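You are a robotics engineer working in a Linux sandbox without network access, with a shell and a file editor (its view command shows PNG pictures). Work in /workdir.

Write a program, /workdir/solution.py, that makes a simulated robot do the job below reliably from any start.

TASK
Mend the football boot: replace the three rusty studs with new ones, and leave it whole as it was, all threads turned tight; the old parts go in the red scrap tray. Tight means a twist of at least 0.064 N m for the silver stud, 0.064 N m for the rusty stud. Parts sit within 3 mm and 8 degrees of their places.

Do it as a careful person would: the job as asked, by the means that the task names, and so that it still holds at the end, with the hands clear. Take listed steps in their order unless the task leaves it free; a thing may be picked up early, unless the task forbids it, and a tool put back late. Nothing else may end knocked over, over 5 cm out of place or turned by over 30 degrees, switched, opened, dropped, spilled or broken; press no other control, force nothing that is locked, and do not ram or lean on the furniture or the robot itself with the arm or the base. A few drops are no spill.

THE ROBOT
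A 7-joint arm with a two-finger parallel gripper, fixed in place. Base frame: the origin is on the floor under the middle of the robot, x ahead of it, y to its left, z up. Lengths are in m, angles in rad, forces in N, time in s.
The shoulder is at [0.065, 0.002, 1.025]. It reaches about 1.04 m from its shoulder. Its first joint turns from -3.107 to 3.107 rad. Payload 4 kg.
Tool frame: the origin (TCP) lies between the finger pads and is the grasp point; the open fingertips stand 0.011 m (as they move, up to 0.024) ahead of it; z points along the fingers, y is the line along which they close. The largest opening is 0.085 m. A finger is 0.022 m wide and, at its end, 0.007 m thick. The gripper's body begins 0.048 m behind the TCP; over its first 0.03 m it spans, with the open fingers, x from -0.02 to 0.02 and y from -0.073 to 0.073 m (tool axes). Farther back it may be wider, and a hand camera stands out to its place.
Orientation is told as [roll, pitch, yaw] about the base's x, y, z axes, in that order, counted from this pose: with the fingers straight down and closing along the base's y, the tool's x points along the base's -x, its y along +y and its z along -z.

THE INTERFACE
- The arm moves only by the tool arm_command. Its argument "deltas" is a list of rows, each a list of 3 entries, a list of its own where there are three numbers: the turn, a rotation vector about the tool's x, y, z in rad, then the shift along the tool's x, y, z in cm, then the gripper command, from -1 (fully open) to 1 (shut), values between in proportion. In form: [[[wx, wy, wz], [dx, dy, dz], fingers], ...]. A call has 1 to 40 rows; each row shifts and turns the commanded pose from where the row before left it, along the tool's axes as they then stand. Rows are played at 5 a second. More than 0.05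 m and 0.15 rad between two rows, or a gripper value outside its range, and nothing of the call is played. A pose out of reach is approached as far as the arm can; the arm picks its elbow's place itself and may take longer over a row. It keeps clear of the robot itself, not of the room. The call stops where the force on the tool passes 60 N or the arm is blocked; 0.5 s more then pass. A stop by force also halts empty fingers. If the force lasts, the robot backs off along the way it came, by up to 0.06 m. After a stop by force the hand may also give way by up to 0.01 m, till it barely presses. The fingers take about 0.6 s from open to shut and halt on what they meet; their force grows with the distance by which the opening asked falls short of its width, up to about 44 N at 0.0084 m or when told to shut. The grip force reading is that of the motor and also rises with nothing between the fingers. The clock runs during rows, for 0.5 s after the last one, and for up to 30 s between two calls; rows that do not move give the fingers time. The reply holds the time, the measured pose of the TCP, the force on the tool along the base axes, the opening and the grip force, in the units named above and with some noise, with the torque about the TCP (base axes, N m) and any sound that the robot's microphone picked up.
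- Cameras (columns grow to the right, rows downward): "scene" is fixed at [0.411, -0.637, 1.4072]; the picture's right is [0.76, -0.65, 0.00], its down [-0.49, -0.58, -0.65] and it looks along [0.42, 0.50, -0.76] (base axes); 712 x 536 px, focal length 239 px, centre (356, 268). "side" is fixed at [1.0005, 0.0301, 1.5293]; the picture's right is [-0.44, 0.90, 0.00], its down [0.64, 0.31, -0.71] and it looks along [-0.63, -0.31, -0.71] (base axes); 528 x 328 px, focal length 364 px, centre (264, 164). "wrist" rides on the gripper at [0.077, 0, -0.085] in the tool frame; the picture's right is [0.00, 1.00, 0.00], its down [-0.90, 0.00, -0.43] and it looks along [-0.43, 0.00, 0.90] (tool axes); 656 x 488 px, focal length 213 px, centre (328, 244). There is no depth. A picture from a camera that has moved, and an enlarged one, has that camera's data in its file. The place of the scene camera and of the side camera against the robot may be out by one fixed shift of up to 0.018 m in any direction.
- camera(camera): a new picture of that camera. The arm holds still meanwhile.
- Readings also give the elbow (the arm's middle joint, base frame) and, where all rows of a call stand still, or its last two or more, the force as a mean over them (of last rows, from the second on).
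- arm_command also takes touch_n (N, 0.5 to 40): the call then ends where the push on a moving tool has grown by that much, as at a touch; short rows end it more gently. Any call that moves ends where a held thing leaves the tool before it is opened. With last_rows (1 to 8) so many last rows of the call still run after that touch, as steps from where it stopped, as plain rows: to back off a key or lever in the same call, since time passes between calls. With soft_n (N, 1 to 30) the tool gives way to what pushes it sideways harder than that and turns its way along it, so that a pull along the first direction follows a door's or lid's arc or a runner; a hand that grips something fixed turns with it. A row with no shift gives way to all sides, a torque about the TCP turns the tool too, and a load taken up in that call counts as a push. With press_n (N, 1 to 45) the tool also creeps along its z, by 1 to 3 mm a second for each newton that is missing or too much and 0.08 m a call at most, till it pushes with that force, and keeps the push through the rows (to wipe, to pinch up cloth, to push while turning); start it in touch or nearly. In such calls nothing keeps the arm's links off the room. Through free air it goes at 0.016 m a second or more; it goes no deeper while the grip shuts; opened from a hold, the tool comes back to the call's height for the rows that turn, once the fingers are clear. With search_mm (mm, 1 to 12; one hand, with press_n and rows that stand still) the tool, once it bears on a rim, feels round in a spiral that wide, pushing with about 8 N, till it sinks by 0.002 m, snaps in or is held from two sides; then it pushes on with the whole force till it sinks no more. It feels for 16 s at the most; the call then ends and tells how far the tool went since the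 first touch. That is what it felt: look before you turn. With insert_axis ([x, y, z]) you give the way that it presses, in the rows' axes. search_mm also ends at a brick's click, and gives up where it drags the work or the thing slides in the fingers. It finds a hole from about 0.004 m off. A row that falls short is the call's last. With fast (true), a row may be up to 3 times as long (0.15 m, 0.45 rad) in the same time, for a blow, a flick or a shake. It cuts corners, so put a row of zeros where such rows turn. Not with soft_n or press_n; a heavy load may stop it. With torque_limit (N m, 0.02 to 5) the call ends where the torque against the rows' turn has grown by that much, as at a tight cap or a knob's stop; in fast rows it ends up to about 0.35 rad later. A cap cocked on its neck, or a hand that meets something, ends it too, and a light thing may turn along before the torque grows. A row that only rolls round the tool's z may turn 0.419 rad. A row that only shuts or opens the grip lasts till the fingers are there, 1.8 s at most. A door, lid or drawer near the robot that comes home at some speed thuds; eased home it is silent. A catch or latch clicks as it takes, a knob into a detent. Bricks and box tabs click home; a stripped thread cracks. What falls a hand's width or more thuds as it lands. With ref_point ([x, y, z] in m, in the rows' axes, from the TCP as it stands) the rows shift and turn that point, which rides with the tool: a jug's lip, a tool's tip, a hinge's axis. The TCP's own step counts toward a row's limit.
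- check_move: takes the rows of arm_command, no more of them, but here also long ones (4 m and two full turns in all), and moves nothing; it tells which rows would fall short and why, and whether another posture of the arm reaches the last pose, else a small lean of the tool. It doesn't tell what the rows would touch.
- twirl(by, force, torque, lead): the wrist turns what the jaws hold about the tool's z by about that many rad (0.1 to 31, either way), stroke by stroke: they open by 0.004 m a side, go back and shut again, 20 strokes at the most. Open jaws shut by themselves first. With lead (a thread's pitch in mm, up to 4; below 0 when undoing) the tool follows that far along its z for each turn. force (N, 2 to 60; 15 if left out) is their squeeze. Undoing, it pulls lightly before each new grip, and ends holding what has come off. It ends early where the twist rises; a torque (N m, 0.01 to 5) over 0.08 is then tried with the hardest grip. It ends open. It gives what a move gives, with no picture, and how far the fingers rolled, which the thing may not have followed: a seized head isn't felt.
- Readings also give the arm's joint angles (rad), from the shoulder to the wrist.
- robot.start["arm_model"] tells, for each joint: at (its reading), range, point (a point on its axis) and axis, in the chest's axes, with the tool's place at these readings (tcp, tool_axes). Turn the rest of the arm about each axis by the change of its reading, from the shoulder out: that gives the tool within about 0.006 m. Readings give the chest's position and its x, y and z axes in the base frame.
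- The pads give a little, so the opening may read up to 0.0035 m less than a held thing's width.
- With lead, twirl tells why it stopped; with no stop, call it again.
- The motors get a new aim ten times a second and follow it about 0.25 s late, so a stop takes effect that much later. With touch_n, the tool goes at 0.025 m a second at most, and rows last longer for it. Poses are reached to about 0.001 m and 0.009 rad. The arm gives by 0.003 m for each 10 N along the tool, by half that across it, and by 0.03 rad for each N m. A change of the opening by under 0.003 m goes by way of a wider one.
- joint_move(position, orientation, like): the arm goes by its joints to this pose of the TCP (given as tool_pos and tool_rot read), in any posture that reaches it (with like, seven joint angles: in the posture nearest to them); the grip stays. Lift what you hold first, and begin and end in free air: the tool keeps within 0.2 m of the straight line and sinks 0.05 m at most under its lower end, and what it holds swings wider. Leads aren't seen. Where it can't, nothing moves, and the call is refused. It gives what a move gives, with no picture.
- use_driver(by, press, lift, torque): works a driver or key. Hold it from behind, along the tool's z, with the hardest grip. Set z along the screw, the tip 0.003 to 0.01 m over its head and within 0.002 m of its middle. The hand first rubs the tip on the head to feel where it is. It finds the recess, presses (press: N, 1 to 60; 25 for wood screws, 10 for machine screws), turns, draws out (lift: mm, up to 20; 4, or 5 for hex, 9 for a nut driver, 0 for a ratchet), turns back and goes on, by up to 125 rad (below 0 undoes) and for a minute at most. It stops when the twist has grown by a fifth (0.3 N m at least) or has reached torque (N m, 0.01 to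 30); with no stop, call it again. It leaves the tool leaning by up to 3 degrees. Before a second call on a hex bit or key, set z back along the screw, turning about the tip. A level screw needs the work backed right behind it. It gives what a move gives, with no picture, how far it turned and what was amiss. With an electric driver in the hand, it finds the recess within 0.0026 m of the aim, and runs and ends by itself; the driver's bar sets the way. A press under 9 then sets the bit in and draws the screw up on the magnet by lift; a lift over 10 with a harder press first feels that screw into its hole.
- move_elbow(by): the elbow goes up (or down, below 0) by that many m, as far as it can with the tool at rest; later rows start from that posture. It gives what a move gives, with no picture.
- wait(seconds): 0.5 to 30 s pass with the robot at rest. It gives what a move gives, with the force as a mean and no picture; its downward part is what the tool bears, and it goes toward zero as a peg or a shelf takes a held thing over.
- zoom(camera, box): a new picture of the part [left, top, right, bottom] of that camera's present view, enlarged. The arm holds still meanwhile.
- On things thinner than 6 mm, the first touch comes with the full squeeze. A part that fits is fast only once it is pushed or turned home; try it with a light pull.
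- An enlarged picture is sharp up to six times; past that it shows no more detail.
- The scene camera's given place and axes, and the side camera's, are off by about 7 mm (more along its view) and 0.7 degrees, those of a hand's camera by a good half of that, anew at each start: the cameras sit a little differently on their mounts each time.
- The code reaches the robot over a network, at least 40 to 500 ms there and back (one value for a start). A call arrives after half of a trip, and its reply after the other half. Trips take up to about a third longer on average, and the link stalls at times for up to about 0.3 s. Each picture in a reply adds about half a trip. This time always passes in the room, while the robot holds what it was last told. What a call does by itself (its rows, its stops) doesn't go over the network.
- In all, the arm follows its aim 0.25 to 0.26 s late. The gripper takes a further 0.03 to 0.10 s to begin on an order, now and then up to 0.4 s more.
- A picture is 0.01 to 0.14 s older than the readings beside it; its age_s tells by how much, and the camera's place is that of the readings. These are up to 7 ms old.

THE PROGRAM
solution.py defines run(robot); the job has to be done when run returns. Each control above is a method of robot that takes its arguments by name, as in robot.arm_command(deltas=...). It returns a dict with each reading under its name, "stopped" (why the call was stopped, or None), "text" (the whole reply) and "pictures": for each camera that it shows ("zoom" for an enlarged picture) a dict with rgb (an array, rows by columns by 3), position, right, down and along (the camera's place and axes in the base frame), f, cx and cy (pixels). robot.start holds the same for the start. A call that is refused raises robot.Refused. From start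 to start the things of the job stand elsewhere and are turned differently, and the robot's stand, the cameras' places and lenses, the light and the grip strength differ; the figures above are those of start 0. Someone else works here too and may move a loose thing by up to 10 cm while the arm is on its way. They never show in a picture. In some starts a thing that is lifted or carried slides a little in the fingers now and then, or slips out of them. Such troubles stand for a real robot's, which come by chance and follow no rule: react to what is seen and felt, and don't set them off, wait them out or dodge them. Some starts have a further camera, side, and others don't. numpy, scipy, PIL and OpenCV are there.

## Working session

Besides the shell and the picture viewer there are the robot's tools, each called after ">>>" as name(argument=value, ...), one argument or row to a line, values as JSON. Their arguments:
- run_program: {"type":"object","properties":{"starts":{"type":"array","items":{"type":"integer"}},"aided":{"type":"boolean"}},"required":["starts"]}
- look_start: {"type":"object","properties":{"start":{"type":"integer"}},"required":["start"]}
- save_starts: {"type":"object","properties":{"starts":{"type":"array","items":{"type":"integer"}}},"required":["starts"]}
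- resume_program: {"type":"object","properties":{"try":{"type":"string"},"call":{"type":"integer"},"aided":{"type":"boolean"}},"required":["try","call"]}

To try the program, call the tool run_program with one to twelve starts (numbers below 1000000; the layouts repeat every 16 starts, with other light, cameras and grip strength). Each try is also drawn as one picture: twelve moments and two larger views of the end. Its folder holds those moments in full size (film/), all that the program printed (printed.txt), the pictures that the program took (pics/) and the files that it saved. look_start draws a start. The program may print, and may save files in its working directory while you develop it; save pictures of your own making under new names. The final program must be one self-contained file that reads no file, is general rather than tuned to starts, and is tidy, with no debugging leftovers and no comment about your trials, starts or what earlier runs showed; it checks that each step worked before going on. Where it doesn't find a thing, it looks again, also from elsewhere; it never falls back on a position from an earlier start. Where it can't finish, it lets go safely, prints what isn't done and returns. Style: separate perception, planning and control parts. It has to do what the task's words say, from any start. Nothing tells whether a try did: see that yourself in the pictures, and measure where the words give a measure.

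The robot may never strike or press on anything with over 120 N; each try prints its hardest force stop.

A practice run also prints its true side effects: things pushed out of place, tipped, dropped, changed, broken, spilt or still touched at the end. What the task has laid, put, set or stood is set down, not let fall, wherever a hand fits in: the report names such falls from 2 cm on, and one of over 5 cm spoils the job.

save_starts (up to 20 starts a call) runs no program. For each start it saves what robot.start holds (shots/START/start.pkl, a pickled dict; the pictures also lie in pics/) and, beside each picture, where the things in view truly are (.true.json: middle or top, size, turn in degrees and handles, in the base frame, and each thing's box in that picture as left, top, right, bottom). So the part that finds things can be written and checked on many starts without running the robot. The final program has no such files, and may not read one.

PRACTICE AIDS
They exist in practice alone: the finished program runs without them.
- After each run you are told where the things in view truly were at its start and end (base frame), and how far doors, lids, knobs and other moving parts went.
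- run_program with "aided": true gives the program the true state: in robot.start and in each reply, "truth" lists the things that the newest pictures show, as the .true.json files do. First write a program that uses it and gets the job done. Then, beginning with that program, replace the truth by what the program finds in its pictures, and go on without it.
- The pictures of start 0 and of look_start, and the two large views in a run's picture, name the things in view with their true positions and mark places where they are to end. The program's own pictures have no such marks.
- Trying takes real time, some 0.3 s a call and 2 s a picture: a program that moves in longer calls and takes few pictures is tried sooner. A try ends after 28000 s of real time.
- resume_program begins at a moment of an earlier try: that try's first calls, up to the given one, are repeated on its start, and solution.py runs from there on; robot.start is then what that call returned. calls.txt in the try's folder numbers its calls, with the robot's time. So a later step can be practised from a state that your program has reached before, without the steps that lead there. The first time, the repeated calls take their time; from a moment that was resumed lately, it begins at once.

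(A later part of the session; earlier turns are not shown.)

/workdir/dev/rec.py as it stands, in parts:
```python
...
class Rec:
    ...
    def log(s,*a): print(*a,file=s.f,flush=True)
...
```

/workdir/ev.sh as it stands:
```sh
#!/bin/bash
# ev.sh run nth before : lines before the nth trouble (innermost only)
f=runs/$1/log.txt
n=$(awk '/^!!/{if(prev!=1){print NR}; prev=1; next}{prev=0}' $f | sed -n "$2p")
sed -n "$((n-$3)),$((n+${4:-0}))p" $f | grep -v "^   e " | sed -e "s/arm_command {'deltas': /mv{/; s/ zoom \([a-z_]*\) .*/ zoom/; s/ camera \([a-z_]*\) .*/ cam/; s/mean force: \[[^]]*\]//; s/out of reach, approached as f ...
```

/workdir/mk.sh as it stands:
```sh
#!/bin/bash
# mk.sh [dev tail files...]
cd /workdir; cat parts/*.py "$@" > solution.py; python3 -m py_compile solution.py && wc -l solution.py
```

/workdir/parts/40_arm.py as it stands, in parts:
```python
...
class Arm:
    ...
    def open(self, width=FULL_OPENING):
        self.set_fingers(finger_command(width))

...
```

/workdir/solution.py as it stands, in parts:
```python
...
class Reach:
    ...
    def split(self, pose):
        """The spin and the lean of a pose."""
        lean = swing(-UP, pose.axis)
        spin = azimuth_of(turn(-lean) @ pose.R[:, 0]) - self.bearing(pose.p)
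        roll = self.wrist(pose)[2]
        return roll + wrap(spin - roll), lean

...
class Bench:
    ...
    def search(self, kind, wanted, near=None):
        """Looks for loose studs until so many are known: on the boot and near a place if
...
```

>>> run_program(
  starts=[80,81,82,83,85,86,88,89,90,92,93,94],
  aided=true,
)

```text
start 80: the program ran to its end; ended at 4139 s after 1325 calls; force stops 0; side effects: none; picture: runs/019_start80/film.png
truly, at the start (base frame, m): silver stud middle [0.374, -0.445, 0.766], turned 108.0 degrees; silver stud middle [0.619, -0.474, 0.766], turned -111.0 degrees; silver stud middle [0.416, -0.664, 0.766], turned 81.0 degrees; silver stud middle [0.474, -0.507, 0.887], turned -135.0 degrees; silver stud middle [0.579, -0.347, 0.887], turned -135.0 degrees; silver stud middle [0.607, -0.375, 0.887], turned -135.0 degrees; rusty stud middle [0.48, -0.432, 0.887], turned -135.0 degrees; rusty stud middle [0.523, -0.475, 0.887], turned -135.0 degrees; rusty stud middle [0.446, -0.479, 0.887], turned -135.0 degrees; scrap tray top [0.693, -0.233, 0.758], turned -135.0 degrees
truly, at the end (base frame, m): silver stud middle [-0.024, -0.16, 0.055], turned -16.0 degrees; silver stud middle [0.437, -0.463, 0.887], turned -147.0 degrees; silver stud middle [0.514, -0.464, 0.887], turned 93.0 degrees; silver stud middle [0.464, -0.493, 0.887], turned -136.0 degrees; silver stud middle [0.578, -0.339, 0.887], turned -138.0 degrees; silver stud middle [0.604, -0.369, 0.887], turned -138.0 degrees; rusty stud middle [0.694, -0.234, 0.77], turned -119.0 degrees; rusty stud middle [0.671, -0.255, 0.77], turned -106.0 degrees; rusty stud middle [0.715, -0.211, 0.77], turned -62.0 degrees; scrap tray top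 [0.693, -0.233, 0.758], turned -135.0 degrees; football boot middle [0.521, -0.417, 0.817], turned -138.0 degrees; boot kit board middle [0.513, -0.414, 0.752], turned -135.0 degrees; red scrap tray middle [0.693, -0.233, 0.768], turned -135.0 degrees
set in: a move was stopped: stopped in row 23: the held thing left the tool; the commanded pose is now the measured one
fetch: no new stud is to be found
fetch: no new stud is to be found
fetch: no new stud is to be found
Not done - empty sockets: 1

start 81: the program ran to its end; ended at 1735 s after 439 calls; force stops 0; side effects: none; picture: runs/019_start81/film.png
truly, at the start (base frame, m): silver stud middle [0.141, -0.636, 0.752], turned -165.0 degrees; silver stud middle [0.196, -0.647, 0.766], turned 128.0 degrees; silver stud middle [0.317, -0.563, 0.766], turned 121.0 degrees; silver stud middle [0.368, -0.472, 0.887], turned -135.0 degrees; silver stud middle [0.473, -0.312, 0.887], turned -135.0 degrees; silver stud middle [0.501, -0.34, 0.887], turned -135.0 degrees; rusty stud middle [0.374, -0.397, 0.887], turned -135.0 degrees; rusty stud middle [0.417, -0.44, 0.887], turned -135.0 degrees; rusty stud middle [0.34, -0.443, 0.887], turned -135.0 degrees; scrap tray top [0.587, -0.198, 0.758], turned -135.0 degrees; football boot middle [0.421, -0.392, 0.817], turned -135.0 degrees
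truly, at the end (base frame, m): silver stud middle [0.33, -0.426, 0.887], turned -102.0 degrees; silver stud middle [0.367, -0.381, 0.887], turned 136.0 degrees; silver stud middle [0.407, -0.427, 0.887], turned 131.0 degrees; silver stud middle [0.356, -0.456, 0.887], turned -138.0 degrees; silver stud middle [0.472, -0.303, 0.887], turned -139.0 degrees; silver stud middle [0.498, -0.334, 0.887], turned -139.0 degrees; rusty stud middle [0.587, -0.198, 0.77], turned 120.0 degrees; rusty stud middle [0.611, -0.175, 0.77], turned 160.0 degrees; rusty stud middle [0.565, -0.221, 0.77], turned -175.0 degrees; scrap tray top [0.587, -0.198, 0.758], turned -135.0 degrees; football boot middle [0.414, -0.38, 0.817], turned -139.0 degrees; boot kit board middle [0.407, -0.378, 0.752], turned -135.0 degrees; red scrap tray middle [0.587, -0.198, 0.768], turned -135.0 degrees
fetch: a stud is no longer where it was seen
set in: a move was stopped: stopped in row 1: the held thing left the tool; the commanded pose is now the measured one
The boot is mended.

start 82: the program ran to its end; ended at 1634 s after 364 calls; force stops 0; side effects: none; picture: runs/019_start82/film.png
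truly, at the start (base frame, m): silver stud middle [0.744, 0.089, 0.766], turned -10.0 degrees; silver stud middle [0.64, -0.389, 0.752], turned -88.0 degrees; silver stud middle [0.498, -0.049, 0.766], turned 60.0 degrees; silver stud middle [0.644, -0.073, 0.887], turned -90.0 degrees; silver stud middle [0.605, 0.114, 0.887], turned -90.0 degrees; silver stud middle [0.645, 0.114, 0.887], turned -90.0 degrees; rusty stud middle [0.595, -0.016, 0.887], turned -90.0 degrees; rusty stud middle [0.656, -0.016, 0.887], turned -90.0 degrees; rusty stud middle [0.604, -0.073, 0.887], turned -90.0 degrees; scrap tray top [0.605, 0.275, 0.758], turned -90.0 degrees; football boot middle [0.625, 0.02, 0.817], turned -90.0 degrees; boot kit board middle [0.605, 0.02, 0.752], turned -90.0 degrees
truly, at the end (base frame, m): silver stud middle [0.644, -0.015, 0.887], turned 19.0 degrees; silver stud middle [0.583, -0.012, 0.887], turned -73.0 degrees; silver stud middle [0.589, -0.069, 0.887], turned 179.0 degrees; silver stud middle [0.629, -0.071, 0.887], turned -91.0 degrees; silver stud middle [0.599, 0.118, 0.887], turned -91.0 degrees; silver stud middle [0.639, 0.116, 0.887], turned -93.0 degrees; rusty stud middle [0.606, 0.275, 0.77], turned 154.0 degrees; rusty stud middle [0.606, 0.308, 0.77], turned -179.0 degrees; rusty stud middle [0.606, 0.243, 0.77], turned -154.0 degrees; scrap tray top [0.605, 0.275, 0.758], turned -90.0 degrees; football boot middle [0.614, 0.023, 0.817], turned -93.0 degrees; boot kit board middle [0.605, 0.02, 0.752], turned -90.0 degrees; red scrap tray middle [0.605, 0.275, 0.768], turned -90.0 degrees
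The boot is mended.

start 83: the program ran to its end; ended at 1694 s after 379 calls; force stops 0; side effects: none; picture: runs/019_start83/film.png
truly, at the start (base frame, m): silver stud middle [0.161, -0.534, 0.752], turned 11.0 degrees; silver stud middle [0.351, -0.543, 0.766], turned 47.0 degrees; silver stud middle [0.442, -0.507, 0.766], turned -22.0 degrees; silver stud middle [0.439, -0.401, 0.887], turned -135.0 degrees; silver stud middle [0.544, -0.241, 0.887], turned -135.0 degrees; silver stud middle [0.572, -0.269, 0.887], turned -135.0 degrees; rusty stud middle [0.445, -0.326, 0.887], turned -135.0 degrees; rusty stud middle [0.488, -0.369, 0.887], turned -135.0 degrees; rusty stud middle [0.411, -0.372, 0.887], turned -135.0 degrees; scrap tray top [0.658, -0.127, 0.758], turned -135.0 degrees; football boot middle [0.491, -0.322, 0.817], turned -135.0 degrees
truly, at the end (base frame, m): silver stud middle [0.437, -0.31, 0.887], turned 100.0 degrees; silver stud middle [0.399, -0.354, 0.887], turned 61.0 degrees; silver stud middle [0.477, -0.356, 0.887], turned 0.0 degrees; silver stud middle [0.426, -0.384, 0.887], turned -138.0 degrees; silver stud middle [0.541, -0.232, 0.887], turned -137.0 degrees; silver stud middle [0.568, -0.262, 0.887], turned -138.0 degrees; rusty stud middle [0.658, -0.127, 0.77], turned 104.0 degrees; rusty stud middle [0.68, -0.103, 0.77], turned 150.0 degrees; rusty stud middle [0.636, -0.15, 0.77], turned 174.0 degrees; scrap tray top [0.658, -0.127, 0.758], turned -135.0 degrees; football boot middle [0.484, -0.309, 0.817], turned -139.0 degrees; boot kit board middle [0.477, -0.308, 0.752], turned -135.0 degrees; red scrap tray middle [0.658, -0.127, 0.768], turned -135.0 degrees
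The boot is mended.

start 85: the program ran to its end; ended at 1654 s after 407 calls; force stops 0; side effects: none; picture: runs/019_start85/film.png
truly, at the start (base frame, m): silver stud middle [0.409, -0.474, 0.766], turned 8.0 degrees; silver stud middle [0.132, -0.704, 0.749], turned 136.0 degrees; silver stud middle [0.178, -0.395, 0.766], turned -79.0 degrees; silver stud middle [0.298, -0.472, 0.887], turned -135.0 degrees; silver stud middle [0.402, -0.312, 0.887], turned -135.0 degrees; silver stud middle [0.431, -0.34, 0.887], turned -135.0 degrees; rusty stud middle [0.303, -0.397, 0.887], turned -135.0 degrees; rusty stud middle [0.346, -0.44, 0.887], turned -135.0 degrees; rusty stud middle [0.269, -0.443, 0.887], turned -135.0 degrees; scrap tray top [0.516, -0.198, 0.758], turned -135.0 degrees; red scrap tray middle [0.516, -0.198, 0.768], turned -135.0 degrees; football boot middle [0.35, -0.392, 0.817], turned -135.0 degrees; boot kit board middle [0.336, -0.378, 0.752], turned -135.0 degrees
truly, at the end (base frame, m): silver stud middle [0.336, -0.426, 0.887], turned -18.0 degrees; silver stud middle [0.296, -0.38, 0.887], turned -165.0 degrees; silver stud middle [0.259, -0.424, 0.887], turned -61.0 degrees; silver stud middle [0.285, -0.454, 0.887], turned -139.0 degrees; silver stud middle [0.401, -0.302, 0.887], turned -138.0 degrees; silver stud middle [0.427, -0.332, 0.887], turned -137.0 degrees; rusty stud middle [0.517, -0.199, 0.77], turned 149.0 degrees; rusty stud middle [0.54, -0.175, 0.77], turned -176.0 degrees; rusty stud middle [0.494, -0.222, 0.77], turned -149.0 degrees; scrap tray top [0.516, -0.198, 0.758], turned -135.0 degrees; football boot middle [0.343, -0.379, 0.817], turned -139.0 degrees; boot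 kit board middle [0.336, -0.378, 0.752], turned -135.0 degrees; red scrap tray middle [0.516, -0.198, 0.768], turned -135.0 degrees
The boot is mended.

start 86: the program ran to its end; ended at 1679 s after 415 calls; force stops 0; side effects: none; picture: runs/019_start86/film.png
truly, at the start (base frame, m): silver stud middle [0.697, 0.167, 0.752], turned -86.0 degrees; silver stud middle [0.689, 0.112, 0.749], turned 21.0 degrees; silver stud middle [0.496, 0.439, 0.766], turned 63.0 degrees; silver stud middle [0.472, 0.368, 0.887], turned -45.0 degrees; silver stud middle [0.312, 0.473, 0.887], turned -45.0 degrees; silver stud middle [0.34, 0.501, 0.887], turned -45.0 degrees; rusty stud middle [0.397, 0.374, 0.887], turned -45.0 degrees; rusty stud middle [0.44, 0.417, 0.887], turned -45.0 degrees; rusty stud middle [0.443, 0.34, 0.887], turned -45.0 degrees; scrap tray top [0.198, 0.587, 0.758], turned -45.0 degrees; red scrap tray middle [0.198, 0.587, 0.768], turned -45.0 degrees; football boot middle [0.392, 0.421, 0.817], turned -45.0 degrees
truly, at the end (base frame, m): silver stud middle [0.425, 0.33, 0.887], turned -41.0 degrees; silver stud middle [0.381, 0.367, 0.887], turned -119.0 degrees; silver stud middle [0.427, 0.407, 0.887], turned 37.0 degrees; silver stud middle [0.455, 0.356, 0.887], turned -48.0 degrees; silver stud middle [0.303, 0.471, 0.887], turned -47.0 degrees; silver stud middle [0.333, 0.498, 0.887], turned -48.0 degrees; rusty stud middle [0.198, 0.588, 0.77], turned -160.0 degrees; rusty stud middle [0.22, 0.565, 0.77], turned -117.0 degrees; rusty stud middle [0.175, 0.611, 0.77], turned -93.0 degrees; scrap tray top [0.198, 0.587, 0.758], turned -45.0 degrees; football boot middle [0.38, 0.414, 0.817], turned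 -49.0 degrees; boot kit board middle [0.378, 0.407, 0.752], turned -45.0 degrees; red scrap tray middle [0.198, 0.587, 0.768], turned -45.0 degrees
The boot is mended.

start 88: the program ran to its end; ended at 1639 s after 368 calls; force stops 0; side effects: none; picture: runs/019_start88/film.png
truly, at the start (base frame, m): silver stud middle [0.356, -0.347, 0.766], turned 166.0 degrees; silver stud middle [0.462, -0.288, 0.766], turned 2.0 degrees; silver stud middle [0.349, -0.586, 0.766], turned 159.0 degrees; silver stud middle [0.439, -0.472, 0.887], turned -135.0 degrees; silver stud middle [0.544, -0.312, 0.887], turned -135.0 degrees; silver stud middle [0.572, -0.34, 0.887], turned -135.0 degrees; rusty stud middle [0.445, -0.397, 0.887], turned -135.0 degrees; rusty stud middle [0.488, -0.44, 0.887], turned -135.0 degrees; rusty stud middle [0.411, -0.443, 0.887], turned -135.0 degrees; scrap tray top [0.658, -0.198, 0.758], turned -135.0 degrees; football boot middle [0.491, -0.392, 0.817], turned -135.0 degrees; boot kit board middle [0.477, -0.378, 0.752], turned -135.0 degrees
truly, at the end (base frame, m): silver stud middle [0.48, -0.429, 0.887], turned -59.0 degrees; silver stud middle [0.403, -0.429, 0.887], turned -160.0 degrees; silver stud middle [0.439, -0.384, 0.887], turned 180.0 degrees; silver stud middle [0.43, -0.459, 0.887], turned -136.0 degrees; silver stud middle [0.543, -0.304, 0.887], turned -138.0 degrees; silver stud middle [0.569, -0.334, 0.887], turned -138.0 degrees; rusty stud middle [0.658, -0.198, 0.77], turned 97.0 degrees; rusty stud middle [0.682, -0.175, 0.77], turned -65.0 degrees; rusty stud middle [0.636, -0.22, 0.77], turned 160.0 degrees; scrap tray top [0.658, -0.198, 0.758], turned -135.0 degrees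; football boot middle [0.486, -0.382, 0.817], turned -138.0 degrees; boot kit board middle [0.477, -0.378, 0.752], turned -135.0 degrees; red scrap tray middle [0.658, -0.198, 0.768], turned -135.0 degrees
The boot is mended.

start 89: the program ran to its end; ended at 1648 s after 357 calls; force stops 0; side effects: none; picture: runs/019_start89/film.png
truly, at the start (base frame, m): silver stud middle [0.409, -0.663, 0.766], turned -38.0 degrees; silver stud middle [0.25, -0.707, 0.752], turned -66.0 degrees; silver stud middle [0.196, -0.624, 0.752], turned 150.0 degrees; silver stud middle [0.474, -0.507, 0.887], turned -135.0 degrees; silver stud middle [0.579, -0.347, 0.887], turned -135.0 degrees; silver stud middle [0.607, -0.375, 0.887], turned -135.0 degrees; rusty stud middle [0.48, -0.432, 0.887], turned -135.0 degrees; rusty stud middle [0.523, -0.475, 0.887], turned -135.0 degrees; rusty stud middle [0.446, -0.479, 0.887], turned -135.0 degrees; scrap tray top [0.693, -0.233, 0.758], turned -135.0 degrees
truly, at the end (base frame, m): silver stud middle [0.437, -0.462, 0.887], turned -29.0 degrees; silver stud middle [0.473, -0.418, 0.887], turned -2.0 degrees; silver stud middle [0.514, -0.464, 0.887], turned -120.0 degrees; silver stud middle [0.463, -0.492, 0.887], turned -135.0 degrees; silver stud middle [0.577, -0.339, 0.887], turned -138.0 degrees; silver stud middle [0.604, -0.369, 0.887], turned -138.0 degrees; rusty stud middle [0.695, -0.235, 0.77], turned -126.0 degrees; rusty stud middle [0.717, -0.211, 0.77], turned -92.0 degrees; rusty stud middle [0.672, -0.257, 0.77], turned -62.0 degrees; scrap tray top [0.693, -0.234, 0.758], turned -135.0 degrees; football boot middle [0.52, -0.417, 0.817], turned -139.0 degrees; boot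 kit board middle [0.513, -0.414, 0.752], turned -135.0 degrees; red scrap tray middle [0.693, -0.234, 0.768], turned -135.0 degrees
The boot is mended.

start 90: the program ran to its end; ended at 1631 s after 378 calls; force stops 0; side effects: none; picture: runs/019_start90/film.png
truly, at the start (base frame, m): silver stud middle [0.291, -0.562, 0.766], turned -62.0 degrees; silver stud middle [0.588, -0.496, 0.766], turned -77.0 degrees; silver stud middle [0.278, -0.498, 0.766], turned -163.0 degrees; silver stud middle [0.439, -0.542, 0.887], turned -135.0 degrees; silver stud middle [0.544, -0.383, 0.887], turned -135.0 degrees; silver stud middle [0.572, -0.411, 0.887], turned -135.0 degrees; rusty stud middle [0.445, -0.467, 0.887], turned -135.0 degrees; rusty stud middle [0.488, -0.511, 0.887], turned -135.0 degrees; rusty stud middle [0.411, -0.514, 0.887], turned -135.0 degrees; scrap tray top [0.658, -0.269, 0.758], turned -135.0 degrees; red scrap tray middle [0.658, -0.269, 0.768], turned -135.0 degrees
truly, at the end (base frame, m): silver stud middle [0.4, -0.495, 0.887], turned -34.0 degrees; silver stud middle [0.477, -0.497, 0.887], turned -90.0 degrees; silver stud middle [0.437, -0.451, 0.887], turned -147.0 degrees; silver stud middle [0.426, -0.526, 0.887], turned -138.0 degrees; silver stud middle [0.542, -0.374, 0.887], turned -137.0 degrees; silver stud middle [0.568, -0.404, 0.887], turned -138.0 degrees; rusty stud middle [0.659, -0.27, 0.77], turned -135.0 degrees; rusty stud middle [0.682, -0.246, 0.77], turned -87.0 degrees; rusty stud middle [0.636, -0.29, 0.77], turned -56.0 degrees; scrap tray top [0.658, -0.269, 0.758], turned -135.0 degrees; football boot middle [0.484, -0.45, 0.817], turned -139.0 degrees; boot kit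 board middle [0.477, -0.449, 0.752], turned -135.0 degrees; red scrap tray middle [0.658, -0.269, 0.768], turned -135.0 degrees
The boot is mended.

start 92: the program ran to its end; ended at 1748 s after 454 calls; force stops 0; side effects: none; picture: runs/019_start92/film.png
truly, at the start (base frame, m): silver stud middle [0.342, -0.225, 0.766], turned -154.0 degrees; silver stud middle [0.146, -0.438, 0.766], turned 56.0 degrees; silver stud middle [0.208, -0.624, 0.766], turned -7.0 degrees; silver stud middle [0.333, -0.436, 0.887], turned -135.0 degrees; silver stud middle [0.438, -0.276, 0.887], turned -135.0 degrees; silver stud middle [0.466, -0.305, 0.887], turned -135.0 degrees; rusty stud middle [0.339, -0.361, 0.887], turned -135.0 degrees; rusty stud middle [0.382, -0.404, 0.887], turned -135.0 degrees; rusty stud middle [0.305, -0.408, 0.887], turned -135.0 degrees; scrap tray top [0.45, -0.475, 0.758], turned -136.0 degrees
truly, at the end (base frame, m): silver stud middle [0.369, -0.39, 0.887], turned 151.0 degrees; silver stud middle [0.33, -0.343, 0.887], turned -13.0 degrees; silver stud middle [0.292, -0.387, 0.887], turned 14.0 degrees; silver stud middle [0.318, -0.417, 0.887], turned -138.0 degrees; silver stud middle [0.435, -0.266, 0.887], turned -139.0 degrees; silver stud middle [0.461, -0.297, 0.887], turned -139.0 degrees; rusty stud middle [0.438, -0.464, 0.77], turned 119.0 degrees; rusty stud middle [0.474, -0.453, 0.77], turned -179.0 degrees; rusty stud middle [0.428, -0.498, 0.77], turned 30.0 degrees; scrap tray top [0.45, -0.475, 0.758], turned -136.0 degrees; football boot middle [0.377, -0.343, 0.817], turned -140.0 degrees; boot kit board middle [0.371, -0.343, 0.752], turned -135.0 degrees; red scrap tray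 middle [0.45, -0.475, 0.768], turned -136.0 degrees
set in: a move was stopped: stopped in row 1: the held thing left the tool; the commanded pose is now the measured one
The boot is mended.

start 93: the program ran to its end; ended at 1685 s after 359 calls; force stops 0; side effects: none; picture: runs/019_start93/film.png
truly, at the start (base frame, m): silver stud middle [0.383, -0.473, 0.766], turned -83.0 degrees; silver stud middle [0.276, -0.568, 0.766], turned 17.0 degrees; silver stud middle [0.263, -0.67, 0.766], turned -154.0 degrees; silver stud middle [0.474, -0.578, 0.887], turned -135.0 degrees; silver stud middle [0.579, -0.418, 0.887], turned -135.0 degrees; silver stud middle [0.607, -0.446, 0.887], turned -135.0 degrees; rusty stud middle [0.48, -0.503, 0.887], turned -135.0 degrees; rusty stud middle [0.523, -0.546, 0.887], turned -135.0 degrees; rusty stud middle [0.446, -0.549, 0.887], turned -135.0 degrees; scrap tray top [0.693, -0.304, 0.758], turned -135.0 degrees
truly, at the end (base frame, m): silver stud middle [0.511, -0.531, 0.887], turned -46.0 degrees; silver stud middle [0.434, -0.528, 0.887], turned 35.0 degrees; silver stud middle [0.472, -0.484, 0.887], turned -93.0 degrees; silver stud middle [0.46, -0.559, 0.887], turned -137.0 degrees; silver stud middle [0.577, -0.407, 0.887], turned -139.0 degrees; silver stud middle [0.603, -0.438, 0.887], turned -139.0 degrees; rusty stud middle [0.695, -0.304, 0.77], turned -162.0 degrees; rusty stud middle [0.716, -0.281, 0.77], turned -90.0 degrees; rusty stud middle [0.671, -0.327, 0.77], turned -89.0 degrees; scrap tray top [0.693, -0.304, 0.758], turned -135.0 degrees; football boot middle [0.519, -0.484, 0.817], turned -139.0 degrees; boot kit board middle [0.513, -0.484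, 0.752], turned -135.0 degrees; red scrap tray middle [0.693, -0.304, 0.768], turned -135.0 degrees
The boot is mended.

start 94: the program ran to its end; ended at 1653 s after 378 calls; force stops 0; side effects: none; picture: runs/019_start94/film.png
truly, at the start (base frame, m): silver stud middle [0.3, -0.564, 0.766], turned -162.0 degrees; silver stud middle [0.425, -0.649, 0.766], turned 90.0 degrees; silver stud middle [0.344, -0.67, 0.766], turned -65.0 degrees; silver stud middle [0.51, -0.472, 0.887], turned -135.0 degrees; silver stud middle [0.614, -0.312, 0.887], turned -135.0 degrees; silver stud middle [0.643, -0.34, 0.887], turned -135.0 degrees; rusty stud middle [0.515, -0.397, 0.887], turned -135.0 degrees; rusty stud middle [0.558, -0.44, 0.887], turned -135.0 degrees; rusty stud middle [0.481, -0.443, 0.887], turned -135.0 degrees; scrap tray top [0.728, -0.198, 0.758], turned -135.0 degrees; football boot middle [0.562, -0.392, 0.817], turned -135.0 degrees; boot kit board middle [0.548, -0.378, 0.752], turned -135.0 degrees
truly, at the end (base frame, m): silver stud middle [0.509, -0.381, 0.887], turned -128.0 degrees; silver stud middle [0.472, -0.425, 0.887], turned 111.0 degrees; silver stud middle [0.549, -0.427, 0.887], turned 25.0 degrees; silver stud middle [0.498, -0.455, 0.887], turned -135.0 degrees; silver stud middle [0.613, -0.302, 0.887], turned -138.0 degrees; silver stud middle [0.639, -0.333, 0.887], turned -138.0 degrees; rusty stud middle [0.721, -0.196, 0.767], turned 75.0 degrees; rusty stud middle [0.752, -0.175, 0.77], turned -120.0 degrees; rusty stud middle [0.706, -0.22, 0.77], turned -51.0 degrees; scrap tray top [0.728, -0.198, 0.758], turned -135.0 degrees; football boot middle [0.555, -0.38, 0.817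], turned -139.0 degrees; boot kit board middle [0.548, -0.378, 0.752], turned -135.0 degrees; red scrap tray middle [0.728, -0.198, 0.768], turned -135.0 degrees
scrap: a move was stopped: stopped in row 32: the held thing left the tool; the commanded pose is now the measured one
The boot is mended.
```

```bash
cd /workdir; ./ev.sh 019_start80 1 22 8; echo ------; ./ev.sh 019_start81 2 22 4; echo -----; ./ev.sh 019_start92 1 22 4; echo ----; ./ev.sh 019_start94 1 8 16
```

```text
193 zoom
  = fit_boot 0.94 n 321 moved [-0.5 0.8 0.0] -0.47 at [521.8 -419.0 881.5] 0.1s
  = plan_grasp  lean 0.15 held [-2.3 0.0 23.5] q [ 0.12  0.58 -2.57] clear 10 step 21 spare 234 3.8s
194 mv{2} t 931.7 [0.4703 -0.3631 0.9709] [-0.004 -0.001 2.312] w 0.0298 F [0.0 0.8 0.3] q [-0.218 0.792 1.07 1.25 -0.681 1.471 0.379] 
195 mv{34} t 940.2 [0.3663 -0.4395 0.8138] [0.002 -0.15 -0.525] w 0.0298 F [-0.1 -0.1 0.1] q [-0.304 1.171 1.419 1.686 -1.335 1.365 -1.716] 
196 zoom
  = fit_again 0.69 moved [-0.0 0.1 0.0] [374.0 -444.5 767.1] tilt 0.0 true s d=[-0.0 0.5 1.1] tilt 0 0.2s
197 mv{1} t 941.9 [0.365 -0.4398 0.8147] [0.002 -0.15 -0.525] w 0.0298 F [0.2 0.4 -0.2] q [-0.305 1.168 1.421 1.686 -1.333 1.365 -1.714] 
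198 arm_command {T 'deltas': 9} t 945.3 [0.3681 -0.4409 0.7845] [0.002 -0.15 -0.525] w 0.0298 F [0.0 -0.6 0.0] q [-0.314 1.21 1.372 1.695 -1.381 1.323 -1.698] 
199 mv{2} t 946.7 [0.3682 -0.4409 0.7846] [0.002 -0.15 -0.525] w 0.0187 F [-1.1 0.2 -1.1] q [-0.314 1.21 1.372 1.695 -1.381 1.323 -1.698] 
200 mv{5} t 948.4 [0.3646 -0.4379 0.8167] [0.002 -0.15 -0.525] w 0.0187 F [0.5 -0.7 0.0] q [-0.3 1.161 1.421 1.691 -1.326 1.363 -1.714] 
>> measure_hold []
201 zoom
  = fit_held 0.71 p [-4.0 -0.0 25.1] was [-3.2 -0.0 24.2] slant 0.153 was 0.150 [371.3 -441.7 798.5] tilt 0.2 true s d=[0.3 0.3 0.5] tilt 2 1.2s
>> bring_new []
  = plan_placement ('upright' [515.9 -466.1 881.5] np.float64(1.83)) 0.1s
202 mv{37} t 955.5 [0.413 -0.4545 0.9455] [-0.023 -0.073 0.269] w 0.0002 F [0.0 0.9 -0.4] q [-0.374 0.99 1.386 1.25 -1.042 1.595 -1.3] heard: thud thud ; stopped in row 23: the held thing left the tool
!! bring_new a move was stopped: stopped in row 23: the held thing left the tool
>> recover []
203 mv{2} t 957.1 [0.4129 -0.4546 0.9453] [-0.024 -0.072 0.269] w 0.0299 F [-0.9 0.0 0.0] q [-0.372 0.99 1.386 1.25 -1.042 1.595 -1.3] 
>> fetch []
>> search ['silver' 3 [0.413 -0.454 0.946]]
>> look_at_boot []
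204 mv{22} t 962.4 [0.4694 -0.3612 0.9715] [0.002 0.009 2.307] w 0.0299 F [0.2 -0.3 0.0] q [-0.195 0.791 1.094 1.269 -0.688 1.461 0.384] 
205 zoom
------
299 mv{2} t 1319.1 [0.372 -0.5897 0.9721] [0.0 0.002 2.061] w 0.0299 F [0.1 -0.2 -0.1] q [-1.194 1.038 -0.541 0.471 0.463 1.686 -0.124] 
300 mv{16} t 1323.1 [0.279 -0.6577 0.8126] [-0.003 -0.004 3.024] w 0.0299 F [-0.6 -0.5 0.1] q [-1.395 1.229 -0.611 0.602 0.581 1.414 0.942] 
301 zoom
  = fit_again 0.61 moved [0.2 -0.0 0.0] [279.5 -658.0 764.5] tilt 90.0 true s d=[0.5 -0.0 1.5] tilt 90 0.1s
302 mv{1} t 1324.2 [0.2794 -0.6577 0.8156] [-0.002 -0.002 3.024] w 0.0299 F [-0.4 0.6 0.7] q [-1.395 1.225 -0.613 0.6 0.579 1.417 0.942] 
303 mv{1} t 1325.1 [0.278 -0.6577 0.8163] [-0.002 -0.002 3.024] w 0.0299 F [0.5 -0.6 0.0] q [-1.396 1.223 -0.613 0.602 0.579 1.417 0.944] 
304 arm_command {T 'deltas': 9} t 1327.5 [0.2775 -0.658 0.784] [0.0 -0.002 3.016] w 0.0299 F [-0.6 0.1 -0.5] q [-1.403 1.255 -0.599 0.641 0.581 1.351 0.925] 
305 mv{2} t 1328.7 [0.2777 -0.658 0.784] [0.0 -0.002 3.016] w 0.0182 F [-0.4 0.2 -0.5] q [-1.403 1.255 -0.599 0.641 0.581 1.351 0.925] 
306 mv{5} t 1330.3 [0.2775 -0.6575 0.8169] [0.0 -0.002 3.016] w 0.0178 F [-0.4 -0.8 0.1] q [-1.396 1.218 -0.599 0.611 0.565 1.41 0.937] 
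>> measure_hold []
307 zoom
  = fit_held 0.51 p [-4.2 0.0 34.2] was [-4.2 -0.0 19.5] slant 1.797 was 1.569 [279.1 -657.7 781.4] tilt 103.1 true s d=[1.1 1.3 14.4] tilt 109 0.7s
>> bring_new []
>> set_aside []
  = plan_placement ('lying' [285.9 -654.0 754.6] np.float64(3.67)) 0.2s
308 mv{11} t 1332.2 [0.2774 -0.6574 0.8166] [0.0 -0.002 3.016] w 0.0 F [0.3 -0.5 0.1] q [-1.396 1.218 -0.599 0.611 0.565 1.41 0.937] stopped in row 1: the held thing left the tool
!! set_aside a move was stopped: stopped in row 1: the held thing left the tool
!! bring_new a move was stopped: stopped in row 1: the held thing left the tool
>> recover []
309 mv{2} t 1333.5 [0.2774 -0.6574 0.8166] [0.0 -0.002 3.016] w 0.03 F [-0.7 -0.6 -0.1] q [-1.396 1.218 -0.599 0.611 0.565 1.41 0.937] 
310 mv{5} t 1335.1 [0.2782 -0.6572 0.8486] [0.0 -0.002 3.016] w 0.03 F [-0.2 0.3 0.6] q [-1.384 1.19 -0.597 0.562 0.553 1.477 0.955] 
-----
  = plan_grasp  lean 0.00 held [-0.0 -0.0 23.5] q [0.   0.61 0.07] clear 30 step 18 spare 283 0.6s
243 mv{2} t 1080.8 [0.3276 -0.2895 0.9717] [-0.003 0.0 2.302] w 0.03 F [0.0 -0.5 -0.5] q [-1.436 0.4 -0.831 1.758 0.321 1.126 -0.335] 
244 mv{13} t 1084.1 [0.1458 -0.439 0.8149] [-0.001 0.0 1.835] w 0.03 F [-0.3 0.0 0.5] q [-1.728 0.7 -0.525 1.806 0.482 0.766 -0.358] 
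245 zoom
  = fit_again 0.67 moved [-0.6 0.7 0.0] [146.2 -437.5 766.4] tilt 0.0 true s d=[0.2 0.5 0.4] tilt 0 0.1s
246 mv{1} t 1085.1 [0.1451 -0.4378 0.815] [-0.001 0.002 1.835] w 0.03 F [-0.2 0.1 0.2] q [-1.73 0.696 -0.525 1.813 0.482 0.761 -0.36] 
247 mv{1} t 1085.9 [0.146 -0.4371 0.8153] [-0.001 0.002 1.835] w 0.03 F [-0.7 0.3 -0.5] q [-1.728 0.695 -0.525 1.815 0.482 0.759 -0.361] 
248 arm_command {T 'deltas': 9} t 1088.3 [0.1472 -0.4371 0.7835] [-0.001 0.0 1.835] w 0.03 F [0.0 0.3 -0.1] q [-1.693 0.749 -0.476 1.836 0.515 0.682 -0.391] 
249 mv{2} t 1089.7 [0.1472 -0.4371 0.7849] [-0.002 0.0 1.826] w 0.0179 F [0.4 -0.3 0.3] q [-1.693 0.747 -0.476 1.836 0.511 0.682 -0.396] 
250 mv{5} t 1091.3 [0.1469 -0.4373 0.8177] [-0.002 0.0 1.826] w 0.0179 F [-0.5 0.6 -0.8] q [-1.717 0.686 -0.511 1.813 0.463 0.763 -0.356] 
>> measure_hold []
251 zoom
  = fit_held 0.70 p [-0.3 -0.0 24.9] was [0.1 0.0 24.5] slant 0.011 was 0.000 [146.8 -436.9 798.8] tilt 0.6 true s d=[-0.2 1.1 -1.2] tilt 1 0.9s
>> bring_new []
  = plan_placement ('upright' [295.2 -391.8 880.9] np.float64(2.09)) 0.1s
252 mv{28} t 1093.3 [0.1472 -0.4373 0.8175] [-0.002 0.0 1.826] w 0.0 F [-0.6 0.1 -0.3] q [-1.716 0.688 -0.511 1.813 0.463 0.763 -0.356] stopped in row 1: the held thing left the tool
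!! bring_new a move was stopped: stopped in row 1: the held thing left the tool
>> recover []
253 mv{2} t 1094.8 [0.1472 -0.4373 0.8176] [-0.002 0.0 1.826] w 0.0298 F [0.6 -0.3 -0.1] q [-1.716 0.686 -0.511 1.813 0.463 0.763 -0.356] 
254 mv{5} t 1096.3 [0.147 -0.4373 0.8494] [-0.002 0.002 1.826] w 0.0298 F [0.3 0.2 -0.4] q [-1.737 0.632 -0.539 1.784 0.417 0.84 -0.316] 
----
>> measure_hold []
83 zoom
  = fit_held 0.60 p [-0.9 -0.0 24.1] was [0.0 0.0 23.4] slant 0.011 was 0.000 [513.9 -394.5 928.7] tilt 1.0 true r d=[-1.1 0.5 -0.3] tilt 1 0.6s
>> scrap []
  = plan_placement ('as held' [728.5 -198.2 758.2] np.float64(2.88)) 0.1s
84 mv{40} t 337.3 [0.5892 -0.1981 0.8674] [0.002 -0.003 2.88] w 0.0001 F [0.1 -0.2 -0.4] q [0.099 0.909 0.934 1.335 -0.726 1.253 0.602] heard: thud ; stopped in row 32: the held thing left the tool
!! scrap a move was stopped: stopped in row 32: the held thing left the tool
>> recover []
85 mv{2} t 338.5 [0.5892 -0.1981 0.8674] [0.002 -0.003 2.88] w 0.03 F [-0.3 0.1 -0.7] q [0.099 0.909 0.934 1.335 -0.726 1.253 0.602] 
86 mv{5} t 340.1 [0.5895 -0.1988 0.8997] [0.002 -0.002 2.88] w 0.03 F [0.0 -0.4 0.7] q [0.098 0.869 0.944 1.293 -0.691 1.316 0.576] 
>> retrieve []
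>> look_at_tray []
87 mv{6} t 341.9 [0.6552 -0.1763 0.9709] [0.002 -0.005 2.852] w 0.03 F [1.3 0.1 0.6] q [0.033 0.923 0.932 0.862 -0.691 1.607 0.333] 
88 cam
89 mv{3} t 343.2 [0.6551 -0.1757 0.9703] [0.0 -0.004 2.854] w 0.03 F [-0.4 0.3 0.3] q [0.035 0.922 0.93 0.869 -0.693 1.6 0.339] 
90 zoom
  = scrap_in_tray [] 0.0s
>> search ['rusty' 1 [0.589 -0.198 0.867]]
>> look_at_boot []
91 mv{9} t 345.8 [0.5074 -0.3353 0.9721] [-0.003 0.005 2.344] w 0.03 F [-0.7 0.2 0.8] q [-0.154 0.812 1.072 1.206 -0.7 1.487 0.323] 
```

```bash
cd /workdir && for d in runs/019_*; do f=$d/log.txt; echo "$(basename $d) boot $(grep '= fit_boot' $f | awk '{print $3}' | sort -n | head -2 | tr '\n' ' ') again $(grep '= fit_again' $f | awk '{print $3}' | sort -n | head -2| tr '\n' ' ') held $(grep '= fit_held' $f | awk '{print $3}' | sort -n | head -1) true $(grep '= is_stud True' $f | awk '{print $6}' | sort -n | head -1) nfalse $(grep -c '= is_stud False' $f) maxfalse $(grep '= is_stud False' $f | awk '{print $6}' | sort -n | tail -1) lower $(grep '= lower' $f | awk '{print $3}' | tr '\n' ' ') sock $(grep -c 'stud_in_socket False' $f) aside $(grep -c '>> set_aside' $f)"; done; grep -h "twirl" runs/019_start8[2356]/log.txt | grep -v "'by': -24" | sed -e 's/.*fingers rolled/rolled/' | cut -c1-150 | sort | uniq -c | sort -rn | head -20
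```

```text
019_start80 boot 0.86 0.87  again 0.50 0.64  held 0.55 true 0.55 nfalse 86 maxfalse 0.41 lower -0.7 -0.4 0.1 -1.3 -1.4  sock 0 aside 0
019_start81 boot 0.92 0.93  again 0.10 0.60  held 0.51 true 0.56 nfalse 0 maxfalse  lower -0.6 -0.6 -0.3 -2.5 -2.2 -1.0 0.2 -2.1  sock 0 aside 3
019_start82 boot 0.92 0.95  again 0.69 0.70  held 0.61 true 0.65 nfalse 1 maxfalse 0.29 lower -0.7 -0.3 -0.9 -0.6 -1.8 0.8  sock 0 aside 0
019_start83 boot 0.93 0.93  again 0.66 0.69  held 0.55 true 0.68 nfalse 0 maxfalse  lower -0.8 -0.9 -0.3 -1.4 -1.8 -1.6  sock 0 aside 0
019_start85 boot 0.88 0.91  again 0.63 0.65  held 0.55 true 0.52 nfalse 0 maxfalse  lower -1.0 -0.9 -1.0 -1.1 -2.1 -1.3 0.6 -2.1  sock 0 aside 2
019_start86 boot 0.86 0.87  again 0.51 0.56  held 0.57 true 0.54 nfalse 1 maxfalse 0.35 lower -0.9 -1.5 -0.9 -1.4 -1.8 -0.5 -1.8  sock 0 aside 1
019_start88 boot 0.90 0.92  again 0.68 0.70  held 0.62 true 0.67 nfalse 0 maxfalse  lower -0.7 -0.9 -0.7 -1.5 -1.5 -1.3  sock 0 aside 0
019_start89 boot 0.83 0.83  again 0.61 0.68  held 0.60 true 0.64 nfalse 0 maxfalse  lower -0.9 -0.8 -1.1 -1.9 -1.1 -1.6  sock 0 aside 0
019_start90 boot 0.92 0.97  again 0.69 0.72  held 0.59 true 0.69 nfalse 0 maxfalse  lower -0.7 -0.4 -0.6 -2.7 -1.8 -1.9  sock 0 aside 0
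019_start92 boot 0.87 0.88  again 0.50 0.59  held 0.56 true 0.58 nfalse 0 maxfalse  lower -0.9 -0.7 -0.6 -1.5 -1.2 -1.5 -0.6 0.5 -0.7  sock 0 aside 3
019_start93 boot 0.88 0.90  again 0.64 0.67  held 0.58 true 0.67 nfalse 1 maxfalse 0.32 lower -0.9 -0.9 -0.9 -1.6 -2.0 -1.7  sock 0 aside 0
019_start94 boot 0.89 0.91  again 0.51 0.67  held 0.42 true 0.62 nfalse 0 maxfalse  lower 5.8 -0.8 -0.7 -0.3 -2.6 -0.8  sock 0 aside 0
     11 rolled: 16.057 ; strokes: 6
      9 rolled: 16.232 ; strokes: 6
      5 rolled: 0.035 ; strokes: 2 ; stopped: the twist at the wrist rose to the torque asked for
      5 rolled: 0.017 ; strokes: 2 ; stopped: the twist at the wrist rose to the torque asked for
      3 rolled: 5.515 ; strokes: 4 ; stopped: the twist at the wrist rose to the torque asked for
      3 rolled: 15.882 ; strokes: 6
      2 rolled: 5.794 ; strokes: 4 ; stopped: the twist at the wrist rose to the torque asked for
      2 rolled: 5.236 ; strokes: 4 ; stopped: the twist at the wrist rose to the torque asked for
      1 rolled: 5.62 ; strokes: 4 ; stopped: the twist at the wrist rose to the torque asked for
      1 rolled: 5.515 ; strokes: 5 ; stopped: the twist at the wrist rose to the torque asked for
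      1 rolled: 5.358 ; strokes: 4 ; stopped: the twist at the wrist rose to the torque asked for
      1 rolled: 5.253 ; strokes: 4 ; stopped: the twist at the wrist rose to the torque asked for
      1 rolled: 4.8 ; strokes: 4 ; stopped: the twist at the wrist rose to the torque asked for
      1 rolled: 15.708 ; strokes: 6
      1 rolled: 0.209 ; strokes: 2 ; stopped: the twist at the wrist rose to the torque asked for
      1 rolled: 0.0 ; strokes: 2 ; stopped: the twist at the wrist rose to the torque asked for
```

```bash
cd /workdir && grep -h "twirl" runs/019_start82/log.txt | sed -e 's/ q \[[^]]*\]//; s/ F \[[^]]*\]//' | cut -c1-420; cat runs/019_start82/printed.txt | tail -5; grep -c . runs/019_start82/calls.txt
```

```text
80 twirl {'by': -24.0, 'force': 30, 'lead': -0.8} t 239.5 [0.5949, -0.0156, 0.911] [0.0, -0.012, 0.149] w 0.0286 mean force: [0.0, -0.07, 0.06] ; fingers rolled: -15.882 ; strokes: 6
88 twirl {'by': -24.0, 'force': 30, 'lead': -0.8} t 328.2 [0.5942, -0.0151, 0.911] [-0.011, 0.002, 0.314] w 0.028 mean force: [0.29, 0.12, -0.08] ; fingers rolled: -16.057 ; strokes: 6
96 twirl {'by': -24.0, 'force': 30, 'lead': -0.8} t 365.5 [0.5928, -0.0152, 0.9142] [-0.005, 0.0, 0.147] w 0.0187 fingers rolled: -6.458 ; strokes: 3 ; stopped: it has come off its thread and is still held
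121 twirl {'by': -24.0, 'force': 30, 'lead': -0.8} t 483.1 [0.653, -0.0154, 0.9115] [-0.005, -0.005, -0.021] w 0.0283 mean force: [0.01, -0.14, -0.02] ; fingers rolled: -15.708 ; strokes: 6
130 twirl {'by': -24.0, 'force': 30, 'lead': -0.8} t 570.7 [0.6513, -0.0155, 0.9106] [0.0, -0.012, -0.036] w 0.0284 mean force: [-0.11, 0.0, -0.03] ; fingers rolled: -15.708 ; strokes: 6
140 twirl {'by': -24.0, 'force': 30, 'lead': -0.8} t 609.2 [0.651, -0.0154, 0.9148] [-0.004, -0.002, -0.026] w 0.019 fingers rolled: -6.283 ; strokes: 3 ; stopped: it has come off its thread and is still held
166 twirl {'by': -24.0, 'force': 30, 'lead': -0.8} t 732.9 [0.597, -0.0711, 0.912] [-0.004, -0.003, 0.038] w 0.0283 mean force: [-0.13, 0.02, 0.16] ; fingers rolled: -15.882 ; strokes: 6
175 twirl {'by': -24.0, 'force': 30, 'lead': -0.8} t 822.8 [0.5948, -0.0709, 0.9116] [0.003, -0.004, 0.044] w 0.0281 mean force: [0.07, 0.03, -0.17] ; fingers rolled: -15.882 ; strokes: 6
184 twirl {'by': -24.0, 'force': 30, 'lead': -0.8} t 861.4 [0.595, -0.0708, 0.9146] [-0.003, 0.0, 0.038] w 0.0187 fingers rolled: -6.458 ; strokes: 3 ; stopped: it has come off its thread and is still held
226 twirl {'by': 24.0, 'force': 15, 'lead': 0.8, 'torque': 0.13} t 996.0 [0.6467, -0.0141, 0.9062] [0.005, -0.012, -0.213] w 0.028 mean force: [-0.28, -0.26, 0.18] ; fingers rolled: 15.882 ; strokes: 6
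235 twirl {'by': 24.0, 'force': 15, 'lead': 0.8, 'torque': 0.13} t 1069.0 [0.647, -0.015, 0.9068] [0.005, -0.009, -0.04] w 0.0281 mean force: [0.04, -0.2, 0.06] ; fingers rolled: 15.708 ; strokes: 6
244 twirl {'by': 24.0, 'force': 15, 'lead': 0.8, 'torque': 0.13} t 1110.4 [0.6464, -0.0144, 0.9081] [0.0, -0.007, 1.039] w 0.0285 mean force: [0.05, 0.14, -0.14] ; fingers rolled: 5.62 ; strokes: 4 ; stopped: the twist at the wrist rose to the torque asked for
273 twirl {'by': 24.0, 'force': 15, 'lead': 0.8, 'torque': 0.13} t 1220.0 [0.5917, -0.0697, 0.9071] [0.009, -0.012, -0.487] w 0.0282 mean force: [-0.24, -0.19, 0.12] ; fingers rolled: 16.057 ; strokes: 6
281 twirl {'by': 24.0, 'force': 15, 'lead': 0.8, 'torque': 0.13} t 1293.1 [0.5912, -0.0694, 0.9067] [-0.007, -0.007, -0.483] w 0.028 mean force: [-0.19, 0.09, 0.13] ; fingers rolled: 16.057 ; strokes: 6
289 twirl {'by': 24.0, 'force': 15, 'lead': 0.8, 'torque': 0.13} t 1335.8 [0.5902, -0.0702, 0.9094] [0.002, 0.0, 1.363] w 0.0281 mean force: [-0.09, 0.02, 0.23] ; fingers rolled: 5.515 ; strokes: 4 ; stopped: the twist at the wrist rose to the torque asked for
315 twirl {'by': 24.0, 'force': 15, 'lead': 0.8, 'torque': 0.13} t 1444.2 [0.5836, -0.0121, 0.9079] [0.009, -0.007, -0.382] w 0.028 mean force: [0.11, 0.08, 0.04] ; fingers rolled: 16.057 ; strokes: 6
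323 twirl {'by': 24.0, 'force': 15, 'lead': 0.8, 'torque': 0.13} t 1518.1 [0.5832, -0.0121, 0.9072] [0.016, -0.003, -0.37] w 0.0283 mean force: [0.0, -0.18, -0.06] ; fingers rolled: 16.057 ; strokes: 6
331 twirl {'by': 24.0, 'force': 15, 'lead': 0.8, 'torque': 0.13} t 1559.5 [0.5831, -0.0117, 0.9084] [0.009, 0.005, 1.534] w 0.0284 mean force: [0.08, -0.04, 0.19] ; fingers rolled: 5.515 ; strokes: 4 ; stopped: the twist at the wrist rose to the torque asked for
339 twirl {'by': 24.0, 'force': 15, 'lead': 0.8, 'torque': 0.13} t 1580.3 [0.5993, 0.1177, 0.9093] [-0.008, -0.002, -2.983] w 0.0283 mean force: [0.02, 0.02, 0.06] ; fingers rolled: 0.017 ; strokes: 2 ; stopped: the twist at the wrist rose to the torque asked for
347 twirl {'by': 24.0, 'force': 15, 'lead': 0.8, 'torque': 0.13} t 1600.7 [0.6392, 0.1159, 0.9087] [-0.002, 0.004, -3.011] w 0.0278 mean force: [0.01, 0.07, 0.16] ; fingers rolled: 0.017 ; strokes: 2 ; stopped: the twist at the wrist rose to the torque asked for
356 twirl {'by': 24.0, 'force': 15, 'lead': 0.8, 'torque': 0.13} t 1623.1 [0.6296, -0.0714, 0.9097] [0.0, -0.005, 2.833] w 0.0278 mean force: [0.21, -0.18, 0.08] ; fingers rolled: 0.035 ; strokes: 2 ; stopped: the twist at the wrist rose to the torque asked for
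The boot is mended.
364
```

```bash
cd /workdir && python3 - <<'E'
import glob,re,numpy as np
rows=[]
for f in sorted(glob.glob('runs/01[78]_*/log.txt')):
    for l in open(f):
        if l.startswith('DROP'):
            m=re.match(r"DROP (\w+) (\w+) from (\[.*?\]) v (\[.*?\]) -> (.*)",l); a=np.array(eval(m[3])); v=np.array(eval(m[4])); new=eval(m[5])
            if np.linalg.norm(v)>75: continue
            rows.append((f[5:16],m[1],a,v,np.array(new[0][1]) if new else None))
print(len(rows))
over=lambda a: abs(a[0])<145 and abs(a[1])<50
for name,sel in (('over sole',[r for r in rows if over(r[2])]),('off sole high',[r for r in rows if not over(r[2]) and r[2][2]>-10]),('off sole low',[r for r in rows if not over(r[2]) and r[2][2]<=-10])):
    d=[np.inf if r[4] is None else np.linalg.norm((r[4]-r[2])[:2]) for r in sel]
    print(name,len(sel),np.round(np.sort(d)))
for r in rows:
    if r[4] is None or np.linalg.norm((r[4]-r[2])[:2])>80: print(r[0],r[1],r[2].round(),r[3].round(),None if r[4] is None else r[4].round())
E
```

```text
81
over sole 17 [  1.   1.   1.   1.   1.   3.  16.  30.  32.  33.  34.  39.  51.  84.
  92. 136. 369.]
off sole high 53 [  1.   2.   3.   4.   5.   5.   6.   8.   8.   9.  11.  12.  13.  15.
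  15.  15.  16.  16.  18.  19.  19.  19.  20.  21.  22.  22.  23.  24.
  24.  29.  32.  37.  37.  39.  48.  50.  56.  60.  61.  70.  84.  88.
  88.  99. 103. 116. 119. 127. 138. 250. 315. 360. 445.]
off sole low 11 [ 1.  1.  1.  3. 10. 15. 16. 19. 35. 56. 56.]
017_start50 rusty [-141.  -21.   66.] [ 2. 48.  0.] [-148.   62. -118.]
017_start50 silver [-5. 66. 64.] [-24. -25.   0.] [ -55.  423. -132.]
017_start52 silver [154. -88.  62.] [53. 14.  0.] [ 242. -102. -118.]
017_start60 rusty [36. 58. 65.] [ 32. -34.   0.] [  -7.  190. -126.]
018_start62 rusty [-101.  138.   56.] [  0.  -0. -49.] [ -13.  142. -133.]
018_start62 rusty [-59. 111.  66.] [42.  7.  0.] [-130.  551. -132.]
018_start62 silver [186.  59.  62.] [26. 51.  0.] [ 271.    2. -109.]
018_start63 rusty [-101.  138.   27.] [  0.   0. -49.] [-141.  229. -132.]
018_start63 rusty [-138.  140.   36.] [  0.   0. -49.] [-149.  389. -132.]
018_start64 rusty [-134.  137.   18.] [  0.   0. -49.] [-103.  215. -133.]
018_start65 rusty [-100.  137.   -3.] [  0.   0. -49.] [-100.  253. -132.]
018_start65 rusty [31. 35. 66.] [37.  1.  0.] [ -31.  104. -118.]
018_start66 rusty [-76. 115.  66.] [37. 39.  0.] [-196.  109. -118.]
018_start69 silver [ 74. -12.  61.] [56. -9.  0.] [ 378.  197. -132.]
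018_start69 silver [225.  52.  62.] [23. 47.  0.] [  68.  325. -132.]
018_start70 rusty [10. 57. 66.] [-4. 42.  0.] [  14.  184. -132.]
018_start70 silver [76. 41. 62.] [-30. -48.   0.] [ 198.  101. -118.]
```

```bash
cd /workdir && ./mk.sh && awk 'length>105{print FILENAME": "FNR": "length}' solution.py; python3 -m pyflakes solution.py 2>&1 | head; python3 - <<'E'
import ast,re,collections
s=open('/workdir/solution.py').read(); t=ast.parse(s)
names=[n.name for n in ast.walk(t) if isinstance(n,(ast.FunctionDef,ast.ClassDef))]
names+=[x.id for n in ast.walk(t) if isinstance(n,ast.Assign) for x in n.targets if isinstance(x,ast.Name) and x.id.isupper()]
names+=[x.attr for n in ast.walk(t) if isinstance(n,ast.Assign) for x in n.targets if isinstance(x,ast.Attribute)]
for n in set(names):
    if len(re.findall(r'\b'+n+r'\b',s))<2: print('unused',n)
print('triple blanks',[s[:m.start()].count('\n') for m in re.finditer(r'\n\n\n\n',s)])
print([l for l in s.split('\n') if re.search(r'trial|start [0-9]|debug|TODO|truth|open\(.*[\'"]',l)])
E
grep -n "^# ===" -A1 solution.py | grep -v "===" | grep -v "^--" | grep "#"
```

```text
2089 solution.py
solution.py: 523: 106
solution.py: 690: 106
solution.py: 726: 106
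solution.py: 1260: 108
solution.py: 1391: 109
solution.py: 1408: 106
solution.py: 1535: 106
solution.py: 1713: 107
solution.py: 1795: 109
solution.py: 1934: 109
python3.13: No module named pyflakes
unused __matmul__
triple blanks [228]
['        trials = (self.leant_in(self.compose(at_height(pose.p, z), spin, share * lean))', '        return next(filter(lambda trial: self.allows(trial, 0.5), trials),', '    for trial in sorted(spin + np.arange(-5.2, 5.3, 0.4), key=lambda s: abs(s - spin)):', '        pose = reach.compose(eye, trial, lean)', '        if abs(trial) < 2.5 and abs(x) < 0.8 * z and -0.95 * z < y < 0.08 * z and reach.allows(pose):']
135-# Models: the shapes of the things and of the hand
235-# Perception: pictures and outlines
351-# Perception: the boot
491-# Perception: the tray and the ground
616-# Perception: loose studs
863-# Planning: reach, free space and routes
1091-# Planning: taking studs up and putting them down
1300-# Control: the arm, its fingers and its camera
1456-# The job
```

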